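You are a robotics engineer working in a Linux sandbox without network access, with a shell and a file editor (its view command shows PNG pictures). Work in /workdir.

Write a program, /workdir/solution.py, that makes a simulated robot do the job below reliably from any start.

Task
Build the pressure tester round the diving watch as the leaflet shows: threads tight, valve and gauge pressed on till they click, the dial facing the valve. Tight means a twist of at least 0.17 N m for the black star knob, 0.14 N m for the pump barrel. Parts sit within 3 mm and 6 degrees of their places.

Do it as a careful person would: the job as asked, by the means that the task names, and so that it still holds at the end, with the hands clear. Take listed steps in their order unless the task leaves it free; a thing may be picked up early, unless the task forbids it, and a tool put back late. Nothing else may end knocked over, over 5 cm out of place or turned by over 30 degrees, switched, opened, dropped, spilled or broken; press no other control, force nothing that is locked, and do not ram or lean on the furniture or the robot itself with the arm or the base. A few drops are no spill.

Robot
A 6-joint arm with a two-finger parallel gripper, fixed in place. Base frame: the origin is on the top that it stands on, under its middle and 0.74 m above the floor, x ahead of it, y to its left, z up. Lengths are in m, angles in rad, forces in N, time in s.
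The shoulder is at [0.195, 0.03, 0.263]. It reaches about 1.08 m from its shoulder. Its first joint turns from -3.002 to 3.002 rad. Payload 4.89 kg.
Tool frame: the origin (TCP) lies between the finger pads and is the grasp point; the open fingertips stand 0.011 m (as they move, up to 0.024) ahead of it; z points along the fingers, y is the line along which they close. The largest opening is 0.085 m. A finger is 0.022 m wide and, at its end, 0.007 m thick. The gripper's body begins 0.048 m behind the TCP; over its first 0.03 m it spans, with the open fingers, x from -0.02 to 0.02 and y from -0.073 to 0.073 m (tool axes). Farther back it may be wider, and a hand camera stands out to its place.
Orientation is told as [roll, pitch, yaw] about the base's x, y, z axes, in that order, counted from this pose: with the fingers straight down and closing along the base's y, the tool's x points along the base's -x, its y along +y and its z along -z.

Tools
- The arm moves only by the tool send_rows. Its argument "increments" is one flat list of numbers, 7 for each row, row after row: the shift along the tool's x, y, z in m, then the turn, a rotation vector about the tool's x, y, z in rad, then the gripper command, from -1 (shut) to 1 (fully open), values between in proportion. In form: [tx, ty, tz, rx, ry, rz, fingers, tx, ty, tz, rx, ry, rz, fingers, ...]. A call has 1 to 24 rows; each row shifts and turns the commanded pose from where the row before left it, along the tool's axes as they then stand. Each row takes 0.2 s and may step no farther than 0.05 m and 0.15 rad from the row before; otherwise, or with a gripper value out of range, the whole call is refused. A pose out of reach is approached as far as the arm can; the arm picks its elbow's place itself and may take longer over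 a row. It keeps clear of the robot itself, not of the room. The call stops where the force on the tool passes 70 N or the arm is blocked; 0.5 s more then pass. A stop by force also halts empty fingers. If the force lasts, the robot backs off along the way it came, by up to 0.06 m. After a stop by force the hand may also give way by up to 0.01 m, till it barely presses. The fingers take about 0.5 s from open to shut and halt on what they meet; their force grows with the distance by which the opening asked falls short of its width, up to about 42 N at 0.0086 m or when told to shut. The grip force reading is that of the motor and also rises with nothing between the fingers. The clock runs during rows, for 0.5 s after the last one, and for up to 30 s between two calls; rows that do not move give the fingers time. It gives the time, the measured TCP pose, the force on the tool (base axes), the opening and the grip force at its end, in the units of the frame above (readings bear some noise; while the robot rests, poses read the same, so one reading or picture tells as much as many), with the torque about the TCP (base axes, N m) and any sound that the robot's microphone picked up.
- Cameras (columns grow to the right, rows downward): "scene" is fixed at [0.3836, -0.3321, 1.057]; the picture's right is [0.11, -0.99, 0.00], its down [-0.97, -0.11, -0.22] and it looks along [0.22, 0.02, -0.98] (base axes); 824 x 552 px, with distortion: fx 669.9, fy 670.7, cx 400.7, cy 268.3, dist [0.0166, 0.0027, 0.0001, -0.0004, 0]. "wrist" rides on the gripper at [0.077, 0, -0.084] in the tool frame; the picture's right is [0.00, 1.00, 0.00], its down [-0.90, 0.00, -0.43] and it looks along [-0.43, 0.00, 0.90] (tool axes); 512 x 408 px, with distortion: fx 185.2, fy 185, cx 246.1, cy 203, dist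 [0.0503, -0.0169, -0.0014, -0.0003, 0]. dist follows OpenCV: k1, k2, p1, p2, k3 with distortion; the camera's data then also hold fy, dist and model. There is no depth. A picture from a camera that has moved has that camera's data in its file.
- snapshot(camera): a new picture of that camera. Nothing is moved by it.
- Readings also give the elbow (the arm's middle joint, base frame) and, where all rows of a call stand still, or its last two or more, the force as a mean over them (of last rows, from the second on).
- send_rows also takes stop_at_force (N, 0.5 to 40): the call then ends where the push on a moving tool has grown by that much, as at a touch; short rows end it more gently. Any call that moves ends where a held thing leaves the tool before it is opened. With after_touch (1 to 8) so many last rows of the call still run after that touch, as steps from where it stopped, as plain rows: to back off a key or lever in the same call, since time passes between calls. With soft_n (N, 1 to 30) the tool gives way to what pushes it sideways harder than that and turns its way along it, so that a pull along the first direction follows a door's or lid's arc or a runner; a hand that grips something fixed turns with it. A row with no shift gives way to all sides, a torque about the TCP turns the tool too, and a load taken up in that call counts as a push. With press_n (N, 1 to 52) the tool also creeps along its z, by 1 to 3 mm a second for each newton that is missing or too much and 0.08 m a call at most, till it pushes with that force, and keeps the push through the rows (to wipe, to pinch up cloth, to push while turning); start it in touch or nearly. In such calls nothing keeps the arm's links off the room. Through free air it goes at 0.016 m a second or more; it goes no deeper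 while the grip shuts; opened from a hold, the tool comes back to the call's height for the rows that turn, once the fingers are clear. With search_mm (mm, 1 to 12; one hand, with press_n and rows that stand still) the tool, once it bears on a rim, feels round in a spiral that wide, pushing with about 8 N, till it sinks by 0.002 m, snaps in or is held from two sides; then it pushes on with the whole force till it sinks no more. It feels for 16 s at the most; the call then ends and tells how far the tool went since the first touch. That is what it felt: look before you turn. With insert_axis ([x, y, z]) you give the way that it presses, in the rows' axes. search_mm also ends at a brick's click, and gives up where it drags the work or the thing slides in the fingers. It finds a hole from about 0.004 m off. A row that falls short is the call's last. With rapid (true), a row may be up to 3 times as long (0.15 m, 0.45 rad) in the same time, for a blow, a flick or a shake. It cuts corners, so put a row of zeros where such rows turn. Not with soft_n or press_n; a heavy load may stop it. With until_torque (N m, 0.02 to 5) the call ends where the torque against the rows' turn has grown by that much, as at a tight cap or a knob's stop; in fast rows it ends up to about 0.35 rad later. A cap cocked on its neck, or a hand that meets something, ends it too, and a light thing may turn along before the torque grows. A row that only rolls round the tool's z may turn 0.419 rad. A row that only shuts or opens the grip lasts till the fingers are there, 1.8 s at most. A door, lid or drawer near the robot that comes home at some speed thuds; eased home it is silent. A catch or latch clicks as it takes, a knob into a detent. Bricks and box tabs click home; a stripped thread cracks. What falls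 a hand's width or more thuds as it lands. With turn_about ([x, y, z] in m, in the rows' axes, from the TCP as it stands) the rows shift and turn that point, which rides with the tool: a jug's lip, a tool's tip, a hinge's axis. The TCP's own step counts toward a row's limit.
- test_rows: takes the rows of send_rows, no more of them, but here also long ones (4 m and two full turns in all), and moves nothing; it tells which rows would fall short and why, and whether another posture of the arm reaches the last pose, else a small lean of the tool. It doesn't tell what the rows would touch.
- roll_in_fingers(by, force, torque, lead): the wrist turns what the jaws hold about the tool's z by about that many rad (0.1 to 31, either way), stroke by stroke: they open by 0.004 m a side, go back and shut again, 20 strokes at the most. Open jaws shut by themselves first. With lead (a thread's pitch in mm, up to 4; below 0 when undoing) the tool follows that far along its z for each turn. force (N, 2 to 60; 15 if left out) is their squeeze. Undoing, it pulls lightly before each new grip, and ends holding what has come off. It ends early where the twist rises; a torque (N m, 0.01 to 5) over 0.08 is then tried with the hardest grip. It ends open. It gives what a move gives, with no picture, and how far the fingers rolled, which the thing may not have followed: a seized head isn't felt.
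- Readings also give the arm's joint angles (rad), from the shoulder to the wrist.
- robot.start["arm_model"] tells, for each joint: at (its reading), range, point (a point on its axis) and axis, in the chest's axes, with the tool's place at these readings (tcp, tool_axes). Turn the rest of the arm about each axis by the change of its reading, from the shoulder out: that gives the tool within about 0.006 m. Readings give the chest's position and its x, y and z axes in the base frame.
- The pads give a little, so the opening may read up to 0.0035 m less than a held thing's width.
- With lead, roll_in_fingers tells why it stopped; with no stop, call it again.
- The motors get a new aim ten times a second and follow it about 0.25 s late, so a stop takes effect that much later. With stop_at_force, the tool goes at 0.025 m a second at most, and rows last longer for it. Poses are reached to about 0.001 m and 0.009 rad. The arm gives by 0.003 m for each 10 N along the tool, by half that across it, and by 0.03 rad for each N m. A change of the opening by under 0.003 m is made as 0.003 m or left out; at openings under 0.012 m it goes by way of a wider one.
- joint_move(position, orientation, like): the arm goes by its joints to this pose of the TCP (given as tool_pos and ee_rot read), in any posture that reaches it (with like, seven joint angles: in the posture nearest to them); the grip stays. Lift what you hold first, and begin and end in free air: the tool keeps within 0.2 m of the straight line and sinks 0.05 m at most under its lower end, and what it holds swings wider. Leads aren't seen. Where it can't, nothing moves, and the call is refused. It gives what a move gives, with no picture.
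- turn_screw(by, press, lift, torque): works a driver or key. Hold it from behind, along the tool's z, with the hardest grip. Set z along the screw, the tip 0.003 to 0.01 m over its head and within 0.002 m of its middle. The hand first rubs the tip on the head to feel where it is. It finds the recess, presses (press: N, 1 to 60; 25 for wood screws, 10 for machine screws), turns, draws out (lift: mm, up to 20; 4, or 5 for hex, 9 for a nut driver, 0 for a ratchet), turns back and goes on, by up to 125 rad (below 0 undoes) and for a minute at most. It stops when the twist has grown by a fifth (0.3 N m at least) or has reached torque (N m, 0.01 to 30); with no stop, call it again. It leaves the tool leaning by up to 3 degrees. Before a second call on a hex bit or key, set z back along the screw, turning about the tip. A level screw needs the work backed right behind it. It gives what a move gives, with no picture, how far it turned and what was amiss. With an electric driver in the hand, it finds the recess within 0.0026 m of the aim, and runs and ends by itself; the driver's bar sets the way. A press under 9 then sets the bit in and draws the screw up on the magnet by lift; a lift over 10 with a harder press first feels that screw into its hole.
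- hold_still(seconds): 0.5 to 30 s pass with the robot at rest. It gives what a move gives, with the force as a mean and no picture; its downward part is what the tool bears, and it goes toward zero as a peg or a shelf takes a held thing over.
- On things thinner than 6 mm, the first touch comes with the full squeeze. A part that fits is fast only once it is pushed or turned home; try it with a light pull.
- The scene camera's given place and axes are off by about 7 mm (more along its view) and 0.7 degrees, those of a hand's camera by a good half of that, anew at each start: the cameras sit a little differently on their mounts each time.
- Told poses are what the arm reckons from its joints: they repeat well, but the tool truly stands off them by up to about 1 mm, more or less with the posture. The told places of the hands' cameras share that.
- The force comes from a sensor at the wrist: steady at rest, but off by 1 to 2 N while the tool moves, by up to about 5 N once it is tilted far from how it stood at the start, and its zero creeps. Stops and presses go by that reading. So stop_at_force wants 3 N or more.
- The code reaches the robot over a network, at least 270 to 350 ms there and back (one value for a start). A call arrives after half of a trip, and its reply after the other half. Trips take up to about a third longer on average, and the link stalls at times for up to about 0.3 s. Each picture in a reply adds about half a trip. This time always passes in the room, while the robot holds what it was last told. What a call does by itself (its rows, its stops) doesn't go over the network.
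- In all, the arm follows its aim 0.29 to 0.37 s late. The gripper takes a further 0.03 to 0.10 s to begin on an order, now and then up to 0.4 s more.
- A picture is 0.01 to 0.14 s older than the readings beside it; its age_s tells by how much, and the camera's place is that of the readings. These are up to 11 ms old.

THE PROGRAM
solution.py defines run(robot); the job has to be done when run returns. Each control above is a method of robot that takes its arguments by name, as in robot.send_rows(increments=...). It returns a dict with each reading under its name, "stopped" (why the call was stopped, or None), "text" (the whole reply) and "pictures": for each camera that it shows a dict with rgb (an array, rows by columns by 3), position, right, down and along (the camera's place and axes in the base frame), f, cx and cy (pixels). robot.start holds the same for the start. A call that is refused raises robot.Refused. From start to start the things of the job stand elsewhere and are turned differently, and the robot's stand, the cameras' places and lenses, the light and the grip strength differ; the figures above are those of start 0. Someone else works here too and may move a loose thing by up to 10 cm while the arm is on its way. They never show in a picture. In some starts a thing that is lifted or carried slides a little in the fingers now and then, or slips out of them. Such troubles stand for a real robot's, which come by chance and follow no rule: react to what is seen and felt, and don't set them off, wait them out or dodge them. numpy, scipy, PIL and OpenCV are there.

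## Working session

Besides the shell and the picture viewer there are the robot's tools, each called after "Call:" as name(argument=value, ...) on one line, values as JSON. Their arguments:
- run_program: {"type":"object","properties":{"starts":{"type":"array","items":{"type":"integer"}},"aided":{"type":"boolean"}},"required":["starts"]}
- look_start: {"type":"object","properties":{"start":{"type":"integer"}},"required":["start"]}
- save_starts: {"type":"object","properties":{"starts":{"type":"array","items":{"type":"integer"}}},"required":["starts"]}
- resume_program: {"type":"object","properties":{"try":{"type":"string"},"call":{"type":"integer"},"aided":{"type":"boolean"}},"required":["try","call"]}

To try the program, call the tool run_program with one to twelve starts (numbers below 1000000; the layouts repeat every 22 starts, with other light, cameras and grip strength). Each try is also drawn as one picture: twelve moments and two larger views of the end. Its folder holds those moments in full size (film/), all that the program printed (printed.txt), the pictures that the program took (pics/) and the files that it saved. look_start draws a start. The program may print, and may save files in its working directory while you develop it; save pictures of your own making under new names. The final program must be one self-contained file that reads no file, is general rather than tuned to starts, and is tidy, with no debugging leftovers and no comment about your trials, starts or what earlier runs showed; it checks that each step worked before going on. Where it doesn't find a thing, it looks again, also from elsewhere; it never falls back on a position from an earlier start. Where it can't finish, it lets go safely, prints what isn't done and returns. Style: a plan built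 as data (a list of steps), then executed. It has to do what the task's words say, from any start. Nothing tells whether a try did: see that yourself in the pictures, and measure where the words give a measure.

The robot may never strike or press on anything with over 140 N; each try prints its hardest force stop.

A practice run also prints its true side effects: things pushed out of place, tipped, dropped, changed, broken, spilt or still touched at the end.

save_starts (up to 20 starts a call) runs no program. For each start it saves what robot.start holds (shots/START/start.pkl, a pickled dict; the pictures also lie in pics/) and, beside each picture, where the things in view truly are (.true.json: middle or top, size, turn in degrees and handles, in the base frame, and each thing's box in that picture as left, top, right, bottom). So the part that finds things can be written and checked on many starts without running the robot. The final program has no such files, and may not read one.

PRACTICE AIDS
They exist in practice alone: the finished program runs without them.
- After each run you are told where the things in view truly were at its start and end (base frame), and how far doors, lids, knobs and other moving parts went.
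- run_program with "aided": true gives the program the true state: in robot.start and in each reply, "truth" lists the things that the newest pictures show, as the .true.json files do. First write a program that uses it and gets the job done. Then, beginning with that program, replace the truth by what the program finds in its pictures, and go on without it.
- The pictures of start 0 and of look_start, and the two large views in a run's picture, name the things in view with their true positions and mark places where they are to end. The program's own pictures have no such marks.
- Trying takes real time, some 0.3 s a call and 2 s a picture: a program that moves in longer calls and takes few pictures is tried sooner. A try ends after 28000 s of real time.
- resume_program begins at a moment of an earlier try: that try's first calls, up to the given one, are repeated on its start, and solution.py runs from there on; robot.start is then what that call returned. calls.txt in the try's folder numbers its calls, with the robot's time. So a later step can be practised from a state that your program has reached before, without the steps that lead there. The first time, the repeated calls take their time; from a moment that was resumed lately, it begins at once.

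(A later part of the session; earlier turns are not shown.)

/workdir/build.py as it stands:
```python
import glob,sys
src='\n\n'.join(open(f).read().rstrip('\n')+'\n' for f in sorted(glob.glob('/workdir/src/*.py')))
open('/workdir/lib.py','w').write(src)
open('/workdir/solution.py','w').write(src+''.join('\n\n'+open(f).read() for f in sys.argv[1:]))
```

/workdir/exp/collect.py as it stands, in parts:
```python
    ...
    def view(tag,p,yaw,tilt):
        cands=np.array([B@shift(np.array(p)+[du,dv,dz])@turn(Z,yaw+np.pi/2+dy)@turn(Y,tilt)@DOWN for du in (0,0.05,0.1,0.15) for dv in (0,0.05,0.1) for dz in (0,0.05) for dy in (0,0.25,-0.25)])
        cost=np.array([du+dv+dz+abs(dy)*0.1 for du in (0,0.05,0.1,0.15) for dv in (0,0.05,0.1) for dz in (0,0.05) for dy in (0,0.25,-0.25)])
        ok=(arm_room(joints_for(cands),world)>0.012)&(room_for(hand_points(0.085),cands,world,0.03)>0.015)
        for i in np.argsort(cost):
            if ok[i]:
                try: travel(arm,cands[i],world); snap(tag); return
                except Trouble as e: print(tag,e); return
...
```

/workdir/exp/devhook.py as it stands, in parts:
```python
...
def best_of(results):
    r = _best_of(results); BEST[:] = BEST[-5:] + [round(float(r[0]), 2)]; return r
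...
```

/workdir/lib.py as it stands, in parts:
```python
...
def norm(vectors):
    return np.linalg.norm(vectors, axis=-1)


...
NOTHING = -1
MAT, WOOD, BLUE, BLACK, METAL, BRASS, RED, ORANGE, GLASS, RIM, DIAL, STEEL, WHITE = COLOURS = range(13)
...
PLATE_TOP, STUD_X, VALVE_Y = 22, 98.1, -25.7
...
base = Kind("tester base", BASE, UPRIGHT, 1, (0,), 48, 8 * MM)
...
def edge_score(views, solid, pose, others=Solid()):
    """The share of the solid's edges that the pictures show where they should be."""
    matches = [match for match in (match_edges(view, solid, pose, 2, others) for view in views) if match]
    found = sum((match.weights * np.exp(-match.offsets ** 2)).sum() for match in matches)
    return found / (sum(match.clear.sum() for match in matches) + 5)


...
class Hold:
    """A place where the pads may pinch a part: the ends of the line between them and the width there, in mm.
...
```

```bash
cd /workdir && cat > exp/p81.py <<'E'
from exp.sub import sub
sub('25', '''        length = np.concatenate([[0], np.cumsum(np.maximum(norm(steps[:, :3]) / pace, norm(steps[:, 3:]) / (0.05 + 1.9 * pace)) + 1e-6)])
''', '''        rows_needed = np.maximum(norm(steps[:, :3]) / pace, norm(steps[:, 3:]) / (0.05 + 1.9 * pace))
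        length = np.append(0, np.cumsum(rows_needed + 1e-6))
''')
sub('40', '''          (NOTHING, -.06, -.21, 0, .035, .02, .3), (NOTHING, .02, -.235, 0, .035, .022, .3), (NOTHING, .09, -.255, 0, .035, .025, .3),
''', '''          (NOTHING, -.06, -.21, 0, .035, .02, .3), (NOTHING, .02, -.235, 0, .035, .022, .3),
          (NOTHING, .09, -.255, 0, .035, .025, .3),
''')
sub('40', '''(GLASS, -.075, -.04, .07, .025, .03, .14), (GLASS, -.03''', '''(GLASS, -.075, -.04, .07, .025, .03, .14),
          (GLASS, -.03''')
sub('45', '''            planes.append((warp, np.where((away > 0.02) & (away < free), np.minimum(view.focal / away, 1500) ** 2 / 1e4, 0).astype(np.uint8)))
''', '''            sharpness = np.where((away > 0.02) & (away < free), np.minimum(view.focal / away, 1500) ** 2 / 1e4, 0)
            planes.append((warp, sharpness.astype(np.uint8)))
''')
sub('50', '''21.8, cost=0.1), Hold((0, 0, 1)''', '''21.8, cost=0.1),
             Hold((0, 0, 1)''')
sub('50', '''5.8, cost=1), Hold((0, 0, 1), (0, 0, 12), 15''', '''5.8, cost=1),
              Hold((0, 0, 1), (0, 0, 12), 15''')
sub('55', '''        quality, pose = best_of((edge_score([view], tester, pose, around) + bonus, pose) for pose, bonus in zip(poses, (0, -0.05)))
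''', '''        quality, pose = best_of((edge_score([view], tester, pose, around) - toll, pose) for pose, toll in zip(poses, (0, 0.05)))
''')
sub('70', '''            self.placed[key] = min(spare, key=lambda thing: 9 if thing.pose is None else norm(thing.centre - self.bench.base.centre))
''', '''            middle = self.bench.base.centre
            self.placed[key] = min(spare, key=lambda thing: np.inf if thing.pose is None else norm(thing.centre - middle))
''')
sub('70', '''(0, 0, PLATE_TOP), entry=16, stops_at=14, slack=2.5, lean=8),''', '''(0, 0, PLATE_TOP),
         entry=16, stops_at=14, slack=2.5, lean=8),''')
E
python3 -m exp.p81; awk 'length>130{print FILENAME": "FNR": "length}' src/*.py; python3 build.py exp/devhook.py; python3 -c "import lib"
```

```text
(no output)
```

Call:
run_program(starts=[154,155,158,159,160,162,163,165,167,173], aided=true)

```text
start 154: the program ran to its end; ended at 2245 s after 1101 calls; force stops 0; side effects: none; picture: runs/033_start154/film.png
truly, at the start (base frame, m): tester base middle [0.546, -0.339, 0.067], turned 45.0 degrees; black seal ring middle [0.303, -0.106, 0.019], turned -40.0 degrees; watch stand middle [0.613, 0.009, 0.02], turned 136.0 degrees; diving watch middle [0.48, 0.058, 0.013], turned 119.0 degrees; clear cylinder middle [0.314, -0.003, 0.045], turned -163.0 degrees; orange lip seal middle [0.427, -0.162, 0.014], turned 136.0 degrees; chamber lid middle [0.702, -0.534, 0.021], turned 82.0 degrees; pump plunger middle [0.757, -0.131, 0.045], turned -133.0 degrees; black star knob middle [0.728, -0.092, 0.008], turned 130.0 degrees; black star knob middle [0.63, -0.222, 0.008], turned -35.0 degrees; black star knob middle [0.494, -0.247, 0.008], turned -135.0 degrees;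 pressure gauge middle [0.761, -0.296, 0.018], turned -129.0 degrees; red bleed valve middle [0.833, -0.298, 0.015], turned 51.0 degrees; pump barrel middle [0.795, -0.487, 0.021], turned -31.0 degrees
truly, at the end (base frame, m): tester base middle [0.544, -0.339, 0.067], turned 45.0 degrees; black seal ring middle [0.522, -0.358, 0.024], turned -105.0 degrees; watch stand middle [0.522, -0.359, 0.044], turned -179.0 degrees; diving watch middle [0.523, -0.36, 0.067], turned -135.0 degrees; clear cylinder middle [0.522, -0.359, 0.067], turned 107.0 degrees; chamber lid middle [0.514, -0.35, 0.13], turned 45.0 degrees; pump plunger middle [0.591, -0.29, 0.092], turned 150.0 degrees; black star knob middle [0.566, -0.347, 0.129], turned 110.0 degrees; black star knob middle [0.51, -0.403, 0.129], turned 174.0 degrees; black star knob middle [0.489, -0.326, 0.129], turned 88.0 degrees; pressure gauge middle [0.521, -0.358, 0.171], turned 45.0 degrees; red bleed valve middle [0.54, -0.377, 0.136], turned 56.0 degrees; pump barrel middle [0.591, -0.29, 0.071], turned -8.0 degrees; knob board middle [0.672, -0.148, 0.004], turned -45.0 degrees; pump board middle [0.785, -0.391, 0.022], turned -40.0 degrees; seal board middle [0.405, -0.068, 0.01], turned -40.0 degrees
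press the valve on: no clear way for the arm

start 155: the program ran to its end; ended at 2128 s after 1018 calls; force stops 0; side effects: none; picture: runs/033_start155/film.png
truly, at the start (base frame, m): tester base middle [0.237, -0.58, 0.067], turned -90.0 degrees; black seal ring middle [0.21, -0.301, 0.019], turned -90.0 degrees; watch stand middle [0.325, -0.383, 0.028], turned 115.0 degrees; diving watch middle [0.301, -0.215, 0.007], turned -76.0 degrees; clear cylinder middle [0.456, -0.315, 0.046], turned 140.0 degrees; orange lip seal middle [0.356, -0.573, 0.014], turned 26.0 degrees; chamber lid middle [0.224, -0.863, 0.025], turned 72.0 degrees; pump plunger middle [0.476, -0.914, 0.045], turned 141.0 degrees; black star knob middle [0.45, -0.535, 0.008], turned 27.0 degrees; black star knob middle [0.453, -0.622, 0.008], turned 60.0 degrees; black star knob middle [0.11, -0.606, 0.008], turned -80.0 degrees; pressure gauge middle [0.155, -0.757, 0.016], turned 170.0 degrees; red bleed valve middle [0.477, -0.846, 0.007], turned 160.0 degrees; pump barrel middle [0.263, -0.76, 0.021], turned 59.0 degrees; seal board middle [0.305, -0.356, 0.01], turned -90.0 degrees; knob board middle [0.37, -0.58, 0.004], turned -90.0 degrees
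truly, at the end (base frame, m): tester base middle [0.236, -0.58, 0.067], turned -90.0 degrees; black seal ring middle [0.239, -0.549, 0.024], turned -16.0 degrees; watch stand middle [0.238, -0.55, 0.044], turned 161.0 degrees; diving watch middle [0.237, -0.55, 0.067], turned 92.0 degrees; clear cylinder middle [0.238, -0.549, 0.067], turned 80.0 degrees; chamber lid middle [0.25, -0.55, 0.13], turned -90.0 degrees; pump plunger middle [0.239, -0.647, 0.092], turned 67.0 degrees; black star knob middle [0.215, -0.51, 0.129], turned 35.0 degrees; black star knob middle [0.215, -0.59, 0.129], turned -111.0 degrees; black star knob middle [0.284, -0.549, 0.129], turned -69.0 degrees; pressure gauge middle [0.239, -0.55, 0.171], turned -88.0 degrees; red bleed valve middle [0.213, -0.55, 0.136], turned -92.0 degrees; pump barrel middle [0.239, -0.648, 0.071], turned -139.0 degrees; knob board middle [0.37, -0.58, 0.004], turned -90.0 degrees; pump board middle [0.305, -0.804, 0.022], turned -90.0 degrees; pressure tester leaflet middle [0.587, -0.588, 0.133], turned -90.0 degrees

start 158: the program ran to its end; ended at 2141 s after 1077 calls; force stops 0; side effects: none; picture: runs/033_start158/film.png
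truly, at the start (base frame, m): tester base middle [0.242, 0.578, 0.067], turned 45.0 degrees; black seal ring middle [0.095, 0.315, 0.019], turned 58.0 degrees; watch stand middle [-0.065, 0.346, 0.012], turned -25.0 degrees; diving watch middle [0.108, 0.6, 0.015], turned -91.0 degrees; clear cylinder middle [0.039, 0.506, 0.048], turned -89.0 degrees; orange lip seal middle [0.37, 0.515, 0.006], turned -130.0 degrees; chamber lid middle [0.311, 0.831, 0.025], turned -65.0 degrees; pump plunger middle [0.324, 0.973, 0.045], turned -154.0 degrees; black star knob middle [0.323, 0.417, 0.008], turned -44.0 degrees; black star knob middle [0.155, 0.672, 0.016], turned 130.0 degrees; black star knob middle [0.061, 0.693, 0.008], turned -39.0 degrees; pressure gauge middle [0.419, 0.614, 0.01], turned -164.0 degrees; red bleed valve middle [0.153, 0.778, 0.007], turned -69.0 degrees; pump barrel middle [0.546, 0.601, 0.013], turned -74.0 degrees; pressure tester leaflet middle [0.001, 0.827, 0.133], turned 45.0 degrees; seal board middle [0.044, 0.412, 0.01], turned 58.0 degrees
truly, at the end (base frame, m): tester base middle [0.242, 0.574, 0.067], turned 46.0 degrees; black seal ring middle [0.22, 0.554, 0.024], turned 132.0 degrees; watch stand middle [0.22, 0.554, 0.044], turned -123.0 degrees; diving watch middle [0.221, 0.553, 0.067], turned -135.0 degrees; clear cylinder middle [0.219, 0.554, 0.067], turned 61.0 degrees; chamber lid middle [0.211, 0.563, 0.13], turned 46.0 degrees; pump plunger middle [0.288, 0.624, 0.092], turned 87.0 degrees; black star knob middle [0.187, 0.586, 0.129], turned -87.0 degrees; black star knob middle [0.264, 0.567, 0.129], turned -101.0 degrees; pressure gauge middle [0.219, 0.555, 0.171], turned 45.0 degrees; red bleed valve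 middle [0.238, 0.537, 0.136], turned 58.0 degrees; pump barrel middle [0.288, 0.624, 0.071], turned 169.0 degrees; pump board middle [0.336, 0.789, 0.022], turned 44.0 degrees; knob board middle [0.128, 0.658, 0.004], turned 46.0 degrees; pressure tester leaflet middle [0.001, 0.827, 0.133], turned 45.0 degrees; fourth wheel middle [0.502, 0.909, 0.029], turned 45.0 degrees

start 159: the program ran to its end; ended at 2248 s after 1142 calls; force stops 0; side effects: none; picture: runs/033_start159/film.png
truly, at the start (base frame, m): tester base middle [0.237, -0.48, 0.067], turned -90.0 degrees; black seal ring middle [0.226, -0.152, 0.019], turned -92.0 degrees; watch stand middle [0.437, -0.285, 0.028], turned -14.0 degrees; diving watch middle [0.354, -0.32, 0.011], turned 24.0 degrees; clear cylinder middle [0.438, -0.167, 0.048], turned 46.0 degrees; orange lip seal middle [0.086, -0.314, 0.006], turned 38.0 degrees; chamber lid middle [0.316, -0.743, 0.029], turned -5.0 degrees; pump plunger middle [0.406, -0.676, 0.053], turned -11.0 degrees; black star knob middle [0.045, -0.538, 0.008], turned 83.0 degrees; black star knob middle [0.132, -0.577, 0.008], turned 57.0 degrees; black star knob middle [0.438, -0.586, 0.008], turned 71.0 degrees; pressure gauge middle [0.103, -0.473, 0.01], turned 105.0 degrees; red bleed valve middle [0.331, -0.819, 0.013], turned -53.0 degrees; pump barrel middle [0.343, -0.633, 0.019], turned 36.0 degrees; seal board middle [0.319, -0.21, 0.01], turned -92.0 degrees; pressure tester leaflet middle [0.58, -0.462, 0.133], turned -89.0 degrees
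truly, at the end (base frame, m): tester base middle [0.236, -0.478, 0.067], turned -89.0 degrees; black seal ring middle [0.238, -0.448, 0.024], turned 31.0 degrees; watch stand middle [0.238, -0.448, 0.044], turned -76.0 degrees; diving watch middle [0.239, -0.448, 0.067], turned -90.0 degrees; clear cylinder middle [0.238, -0.448, 0.067], turned 124.0 degrees; chamber lid middle [0.25, -0.448, 0.13], turned -90.0 degrees; pump plunger middle [0.239, -0.546, 0.092], turned 64.0 degrees; black star knob middle [0.284, -0.447, 0.129], turned -138.0 degrees; black star knob middle [0.215, -0.488, 0.129], turned 27.0 degrees; pressure gauge middle [0.238, -0.448, 0.171], turned -90.0 degrees; red bleed valve middle [0.212, -0.448, 0.137], turned 117.0 degrees; pump barrel middle [0.239, -0.546, 0.071], turned -144.0 degrees; knob board middle [0.37, -0.48, 0.004], turned -90.0 degrees; pump board middle [0.31, -0.719, 0.022], turned -89.0 degrees; pressure tester leaflet middle [0.58, -0.462, 0.133], turned -89.0 degrees; fourth wheel middle [0.288, -0.898, 0.029], turned -90.0 degrees
lay the black ring round the boss: the black seal ring met something on its way down
lay the black ring round the boss: the black seal ring met something on its way down
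lay the black ring round the boss: the part slipped out of the fingers

start 160: the program ran to its end; ended at 2110 s after 1103 calls; force stops 0; side effects: none; picture: runs/033_start160/film.png
truly, at the start (base frame, m): tester base middle [0.139, -0.562, 0.067], turned -167.0 degrees; black seal ring middle [0.126, -0.294, 0.019], turned -83.0 degrees; watch stand middle [0.317, -0.279, 0.028], turned -67.0 degrees; diving watch middle [0.326, -0.497, 0.009], turned -168.0 degrees; clear cylinder middle [0.341, -0.416, 0.048], turned -97.0 degrees; orange lip seal middle [0.146, -0.424, 0.014], turned 31.0 degrees; chamber lid middle [0.285, -0.771, 0.032], turned -85.0 degrees; pump plunger middle [0.293, -0.877, 0.053], turned 156.0 degrees; black star knob middle [0.428, -0.585, 0.008], turned 87.0 degrees; black star knob middle [0.389, -0.516, 0.016], turned 127.0 degrees; black star knob middle [0.291, -0.61, 0.008], turned -81.0 degrees; pressure gauge middle [0.424, -0.683, 0.013], turned -3.0 degrees; red bleed valve middle [0.472, -0.799, 0.007], turned -33.0 degrees; pump barrel middle [0.156, -0.682, 0.012], turned 90.0 degrees; seal board middle [0.227, -0.337, 0.01], turned -83.0 degrees; knob board middle [0.37, -0.58, 0.004], turned -90.0 degrees
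truly, at the end (base frame, m): tester base middle [0.142, -0.562, 0.067], turned -164.0 degrees; chamber lid middle [0.175, -0.567, 0.13], turned -164.0 degrees; pump plunger middle [0.077, -0.584, 0.092], turned 82.0 degrees; black star knob middle [0.127, -0.545, 0.129], turned 18.0 degrees; black star knob middle [0.203, -0.522, 0.129], turned 85.0 degrees; black star knob middle [0.184, -0.6, 0.129], turned -60.0 degrees; pressure gauge middle [0.171, -0.556, 0.171], turned -163.0 degrees; red bleed valve middle [0.164, -0.531, 0.136], turned -13.0 degrees; pump barrel middle [0.077, -0.583, 0.071], turned 71.0 degrees; pump board middle [0.266, -0.796, 0.022], turned -90.0 degrees; knob board middle [0.37, -0.581, 0.004], turned -90.0 degrees; seal board middle [0.227, -0.337, 0.01], turned -83.0 degrees

start 162: the program ran to its end; ended at 2445 s after 1125 calls; force stops 0; side effects: none; picture: runs/033_start162/film.png
truly, at the start (base frame, m): tester base middle [0.536, -0.287, 0.067], turned -159.0 degrees; black seal ring middle [0.294, -0.014, 0.019], turned -70.0 degrees; watch stand middle [0.453, 0.023, 0.028], turned 84.0 degrees; diving watch middle [0.413, 0.089, 0.01], turned -40.0 degrees; clear cylinder middle [0.503, -0.045, 0.048], turned -70.0 degrees; orange lip seal middle [0.406, -0.069, 0.014], turned -147.0 degrees; chamber lid middle [0.761, -0.504, 0.024], turned 46.0 degrees; pump plunger middle [0.651, -0.457, 0.053], turned -31.0 degrees; black star knob middle [0.587, -0.103, 0.011], turned 67.0 degrees; black star knob middle [0.683, -0.093, 0.012], turned 149.0 degrees; black star knob middle [0.662, -0.16, 0.016], turned -86.0 degrees; pressure gauge middle [0.807, -0.335, 0.043], turned 33.0 degrees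; red bleed valve middle [0.627, -0.406, 0.015], turned -50.0 degrees; pump barrel middle [0.805, -0.272, 0.019], turned -29.0 degrees; seal board middle [0.402, -0.033, 0.01], turned -70.0 degrees; knob board middle [0.674, -0.15, 0.004], turned -35.0 degrees
truly, at the end (base frame, m): tester base middle [0.534, -0.288, 0.067], turned -158.0 degrees; black seal ring middle [0.563, -0.279, 0.024], turned -93.0 degrees; watch stand middle [0.563, -0.279, 0.044], turned 116.0 degrees; diving watch middle [0.562, -0.278, 0.067], turned 22.0 degrees; clear cylinder middle [0.563, -0.279, 0.067], turned -19.0 degrees; chamber lid middle [0.566, -0.289, 0.13], turned -159.0 degrees; pump plunger middle [0.472, -0.315, 0.092], turned -26.0 degrees; black star knob middle [0.591, -0.243, 0.129], turned -25.0 degrees; black star knob middle [0.517, -0.272, 0.129], turned -170.0 degrees; black star knob middle [0.58, -0.321, 0.129], turned -43.0 degrees; pressure gauge middle [0.562, -0.279, 0.171], turned -159.0 degrees; red bleed valve middle [0.553, -0.255, 0.136], turned -133.0 degrees; pump barrel middle [0.471, -0.315, 0.071], turned -58.0 degrees; pump board middle [0.739, -0.382, 0.022], turned -47.0 degrees; knob board middle [0.675, -0.15, 0.004], turned -35.0 degrees; seal board middle [0.402, -0.033, 0.01], turned -70.0 degrees

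start 163: the program ran to its end; ended at 2214 s after 1108 calls; force stops 0; side effects: none; picture: runs/033_start163/film.png
truly, at the start (base frame, m): tester base middle [0.782, 0.242, 0.067], turned 0.0 degrees; black seal ring middle [0.501, 0.21, 0.019], turned 0.0 degrees; watch stand middle [0.434, 0.398, 0.02], turned 133.0 degrees; diving watch middle [0.427, 0.251, 0.007], turned -74.0 degrees; clear cylinder middle [0.572, 0.415, 0.048], turned -31.0 degrees; orange lip seal middle [0.654, 0.084, 0.006], turned -180.0 degrees; chamber lid middle [1.065, 0.168, 0.024], turned -85.0 degrees; pump plunger middle [0.923, 0.276, 0.053], turned 21.0 degrees; black star knob middle [0.819, 0.11, 0.008], turned -71.0 degrees; black star knob middle [0.735, 0.436, 0.008], turned 175.0 degrees; black star knob middle [0.688, 0.435, 0.008], turned 97.0 degrees; pressure gauge middle [0.811, 0.046, 0.01], turned 103.0 degrees; red bleed valve middle [0.797, 0.33, 0.011], turned -120.0 degrees; pump barrel middle [1.028, 0.343, 0.021], turned 72.0 degrees; seal board middle [0.556, 0.305, 0.01], turned 0.0 degrees
truly, at the end (base frame, m): tester base middle [0.78, 0.24, 0.067], turned -1.0 degrees; black seal ring middle [0.75, 0.243, 0.024], turned -15.0 degrees; watch stand middle [0.75, 0.243, 0.044], turned -139.0 degrees; diving watch middle [0.75, 0.241, 0.067], turned 179.0 degrees; clear cylinder middle [0.75, 0.242, 0.067], turned -135.0 degrees; orange lip seal middle [0.75, 0.242, 0.107], turned 105.0 degrees; chamber lid middle [0.75, 0.254, 0.13], turned -1.0 degrees; pump plunger middle [0.848, 0.242, 0.092], turned 96.0 degrees; black star knob middle [0.75, 0.288, 0.129], turned 17.0 degrees; black star knob middle [0.71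, 0.22, 0.129], turned -59.0 degrees; black star knob middle [0.789, 0.219, 0.129], turned 45.0 degrees; pressure gauge middle [0.75, 0.243, 0.171], turned -1.0 degrees; red bleed valve middle [0.749, 0.217, 0.136], turned -100.0 degrees; pump barrel middle [0.848, 0.241, 0.071], turned 61.0 degrees; knob board middle [0.78, 0.37, 0.004], turned 0.0 degrees; pump board middle [1.018, 0.315, 0.022], turned -3.0 degrees

start 165: the program ran to its end; ended at 2425 s after 1137 calls; force stops 0; side effects: none; picture: runs/033_start165/film.png
truly, at the start (base frame, m): tester base middle [0.237, -0.48, 0.067], turned -90.0 degrees; black seal ring middle [0.232, -0.158, 0.019], turned -94.0 degrees; watch stand middle [0.233, -0.265, 0.028], turned 130.0 degrees; diving watch middle [0.36, -0.291, 0.015], turned 142.0 degrees; clear cylinder middle [0.394, -0.136, 0.048], turned 97.0 degrees; orange lip seal middle [0.048, -0.395, 0.006], turned 92.0 degrees; chamber lid middle [0.425, -0.775, 0.022], turned 65.0 degrees; pump plunger middle [0.387, -0.575, 0.045], turned 89.0 degrees; black star knob middle [0.123, -0.5, 0.008], turned -80.0 degrees; black star knob middle [0.394, -0.494, 0.016], turned 144.0 degrees; black star knob middle [0.44, -0.424, 0.008], turned 75.0 degrees; pressure gauge middle [0.216, -0.736, 0.018], turned 163.0 degrees; red bleed valve middle [0.338, -0.805, 0.015], turned 43.0 degrees; pump barrel middle [0.087, -0.649, 0.017], turned -128.0 degrees; mainspring barrel middle [0.208, -0.898, 0.029], turned -90.0 degrees
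truly, at the end (base frame, m): tester base middle [0.237, -0.48, 0.067], turned -90.0 degrees; black seal ring middle [0.239, -0.45, 0.024], turned -6.0 degrees; watch stand middle [0.239, -0.45, 0.044], turned -169.0 degrees; diving watch middle [0.238, -0.45, 0.067], turned 91.0 degrees; clear cylinder middle [0.239, -0.45, 0.067], turned 128.0 degrees; chamber lid middle [0.25, -0.45, 0.13], turned -90.0 degrees; pump plunger middle [0.239, -0.548, 0.092], turned 89.0 degrees; black star knob middle [0.285, -0.45, 0.129], turned -28.0 degrees; black star knob middle [0.216, -0.41, 0.129], turned -14.0 degrees; black star knob middle [0.216, -0.49, 0.129], turned 25.0 degrees; pressure gauge middle [0.239, -0.45, 0.171], turned -90.0 degrees; red bleed valve middle [0.213, -0.45, 0.136], turned -158.0 degrees; pump barrel middle [0.239, -0.548, 0.071], turned 25.0 degrees; knob board middle [0.365, -0.442, 0.004], turned -86.0 degrees; pump board middle [0.256, -0.715, 0.022], turned -88.0 degrees; pressure tester leaflet middle [0.581, -0.48, 0.133], turned -90.0 degrees
screw the pump barrel onto its stud: the part slipped out of the fingers
screw the pump barrel onto its stud: the fingers met something on their way to a part
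screw the pump barrel onto its stud: no clear way for the arm
screw the pump barrel onto its stud: no clear way for the arm

start 167: the program ran to its end; ended at 2334 s after 1117 calls; force stops 0; side effects: none; picture: runs/033_start167/film.png
truly, at the start (base frame, m): tester base middle [0.237, -0.58, 0.067], turned -90.0 degrees; black seal ring middle [0.089, -0.248, 0.019], turned -95.0 degrees; watch stand middle [0.119, -0.596, 0.02], turned 44.0 degrees; diving watch middle [0.157, -0.33, 0.017], turned -64.0 degrees; clear cylinder middle [0.419, -0.442, 0.044], turned 98.0 degrees; orange lip seal middle [0.436, -0.319, 0.006], turned 124.0 degrees; chamber lid middle [0.197, -0.889, 0.025], turned -127.0 degrees; pump plunger middle [0.306, -0.891, 0.015], turned 134.0 degrees; black star knob middle [0.116, -0.505, 0.008], turned -49.0 degrees; black star knob middle [0.345, -0.678, 0.008], turned -155.0 degrees; black star knob middle [0.324, -0.631, 0.008], turned 10.0 degrees; pressure gauge middle [0.073, -0.752, 0.01], turned 37.0 degrees; red bleed valve middle [0.297, -0.802, 0.015], turned 65.0 degrees; pump barrel middle [0.469, -0.886, 0.013], turned -36.0 degrees; knob board middle [0.388, -0.542, 0.004], turned -87.0 degrees; seal board middle [0.179, -0.31, 0.01], turned -95.0 degrees
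truly, at the end (base frame, m): tester base middle [0.238, -0.578, 0.067], turned -90.0 degrees; black seal ring middle [0.24, -0.548, 0.024], turned 1.0 degrees; watch stand middle [0.24, -0.548, 0.044], turned 135.0 degrees; diving watch middle [0.239, -0.548, 0.067], turned 90.0 degrees; clear cylinder middle [0.24, -0.548, 0.067], turned -19.0 degrees; chamber lid middle [0.252, -0.548, 0.13], turned -90.0 degrees; pump plunger middle [0.24, -0.646, 0.092], turned 117.0 degrees; black star knob middle [0.217, -0.588, 0.129], turned 119.0 degrees; black star knob middle [0.286, -0.548, 0.129], turned 166.0 degrees; pressure gauge middle [0.24, -0.548, 0.171], turned -91.0 degrees; red bleed valve middle [0.214, -0.548, 0.136], turned -135.0 degrees; pump barrel middle [0.24, -0.646, 0.071], turned -89.0 degrees; pump board middle [0.305, -0.804, 0.022], turned -90.0 degrees; knob board middle [0.388, -0.542, 0.004], turned -87.0 degrees; pressure tester leaflet middle [0.577, -0.601, 0.133], turned -91.0 degrees; fourth wheel middle [0.288, -0.998, 0.029], turned -90.0 degrees

start 173: the program ran to its end; ended at 2328 s after 1164 calls; force stops 0; side effects: none; picture: runs/033_start173/film.png
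truly, at the start (base frame, m): tester base middle [0.591, -0.251, 0.067], turned -46.0 degrees; black seal ring middle [0.336, -0.021, 0.019], turned -47.0 degrees; watch stand middle [0.497, -0.07, 0.028], turned 166.0 degrees; diving watch middle [0.438, 0.023, 0.016], turned 175.0 degrees; clear cylinder middle [0.386, -0.193, 0.04], turned 46.0 degrees; orange lip seal middle [0.427, -0.306, 0.006], turned 62.0 degrees; chamber lid middle [0.776, -0.472, 0.025], turned 38.0 degrees; pump plunger middle [0.637, -0.145, 0.053], turned -52.0 degrees; black star knob middle [0.629, -0.001, 0.008], turned 95.0 degrees; black star knob middle [0.69, -0.065, 0.008], turned -36.0 degrees; black star knob middle [0.472, -0.372, 0.008], turned 70.0 degrees; pressure gauge middle [0.77, -0.174, 0.01], turned -137.0 degrees; red bleed valve middle [0.532, -0.382, 0.007], turned 28.0 degrees; pump barrel middle [0.846, -0.313, 0.021], turned -96.0 degrees; seal board middle [0.443, 0.004, 0.01], turned -47.0 degrees; pressure tester leaflet middle [0.813, 0.013, 0.133], turned -45.0 degrees
truly, at the end (base frame, m): tester base middle [0.589, -0.25, 0.067], turned -47.0 degrees; black seal ring middle [0.57, -0.228, 0.024], turned 50.0 degrees; watch stand middle [0.57, -0.227, 0.044], turned 86.0 degrees; diving watch middle [0.569, -0.228, 0.067], turned 134.0 degrees; clear cylinder middle [0.57, -0.227, 0.067], turned 150.0 degrees; chamber lid middle [0.579, -0.22, 0.13], turned -47.0 degrees; pump plunger middle [0.638, -0.298, 0.092], turned -98.0 degrees; black star knob middle [0.581, -0.272, 0.129], turned 26.0 degrees; black star knob middle [0.526, -0.214, 0.129], turned 74.0 degrees; black star knob middle [0.604, -0.196, 0.129], turned -118.0 degrees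; pressure gauge middle [0.57, -0.228, 0.171], turned -47.0 degrees; red bleed valve middle [0.551, -0.245, 0.137], turned -107.0 degrees; pump barrel middle [0.638, -0.298, 0.071], turned -115.0 degrees; pump board middle [0.786, -0.384, 0.022], turned -45.0 degrees; knob board middle [0.675, -0.151, 0.004], turned -53.0 degrees; fourth wheel middle [0.909, -0.502, 0.029], turned -45.0 degrees
lay the watch on the stand: the diving watch met something on its way down
lay the watch on the stand: the diving watch met something on its way down
```

```bash
cd /workdir && ls && ls runs | tail -15 && grep -c BUG runs/033_*/log.txt; wc -l src/*.py
```

```text
build.py
exp
lg
lib.py
lq
mont.py
pics
runs
shots
solution.py
src
src_v1
src_v2
src_v3
src_v4
src_v5
src_v6
src_v7
start0
v
031_start137
032_start132
032_start133
032_start136
032_start137
033_start154
033_start155
033_start158
033_start159
033_start160
033_start162
033_start163
033_start165
033_start167
033_start173
runs/033_start154/log.txt:0
runs/033_start155/log.txt:0
runs/033_start158/log.txt:0
runs/033_start159/log.txt:0
runs/033_start160/log.txt:0
runs/033_start162/log.txt:0
runs/033_start163/log.txt:0
runs/033_start165/log.txt:0
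runs/033_start167/log.txt:0
runs/033_start173/log.txt:0
   118 src/00_head.py
   206 src/10_solid.py
   140 src/20_robot.py
   219 src/25_arm.py
    97 src/30_parts.py
   251 src/40_view.py
   150 src/45_search.py
   235 src/50_grips.py
   374 src/55_bench.py
   241 src/60_handling.py
   124 src/65_screwing.py
   348 src/70_job.py
  2503 total
```

```bash
cd /workdir; cat build.py; cat lq
```

```text
import glob,sys
src='\n\n'.join(open(f).read().rstrip('\n')+'\n' for f in sorted(glob.glob('/workdir/src/*.py')))
open('/workdir/lib.py','w').write(src)
open('/workdir/solution.py','w').write(src+''.join('\n\n'+open(f).read() for f in sys.argv[1:]))
#!/bin/bash
# very compact log: no moves at all
grep -vE '^[0-9]+ (snap|send)|^> |^stroke|^host seen' runs/$1/log.txt | cut -c1-${2:-200}
```

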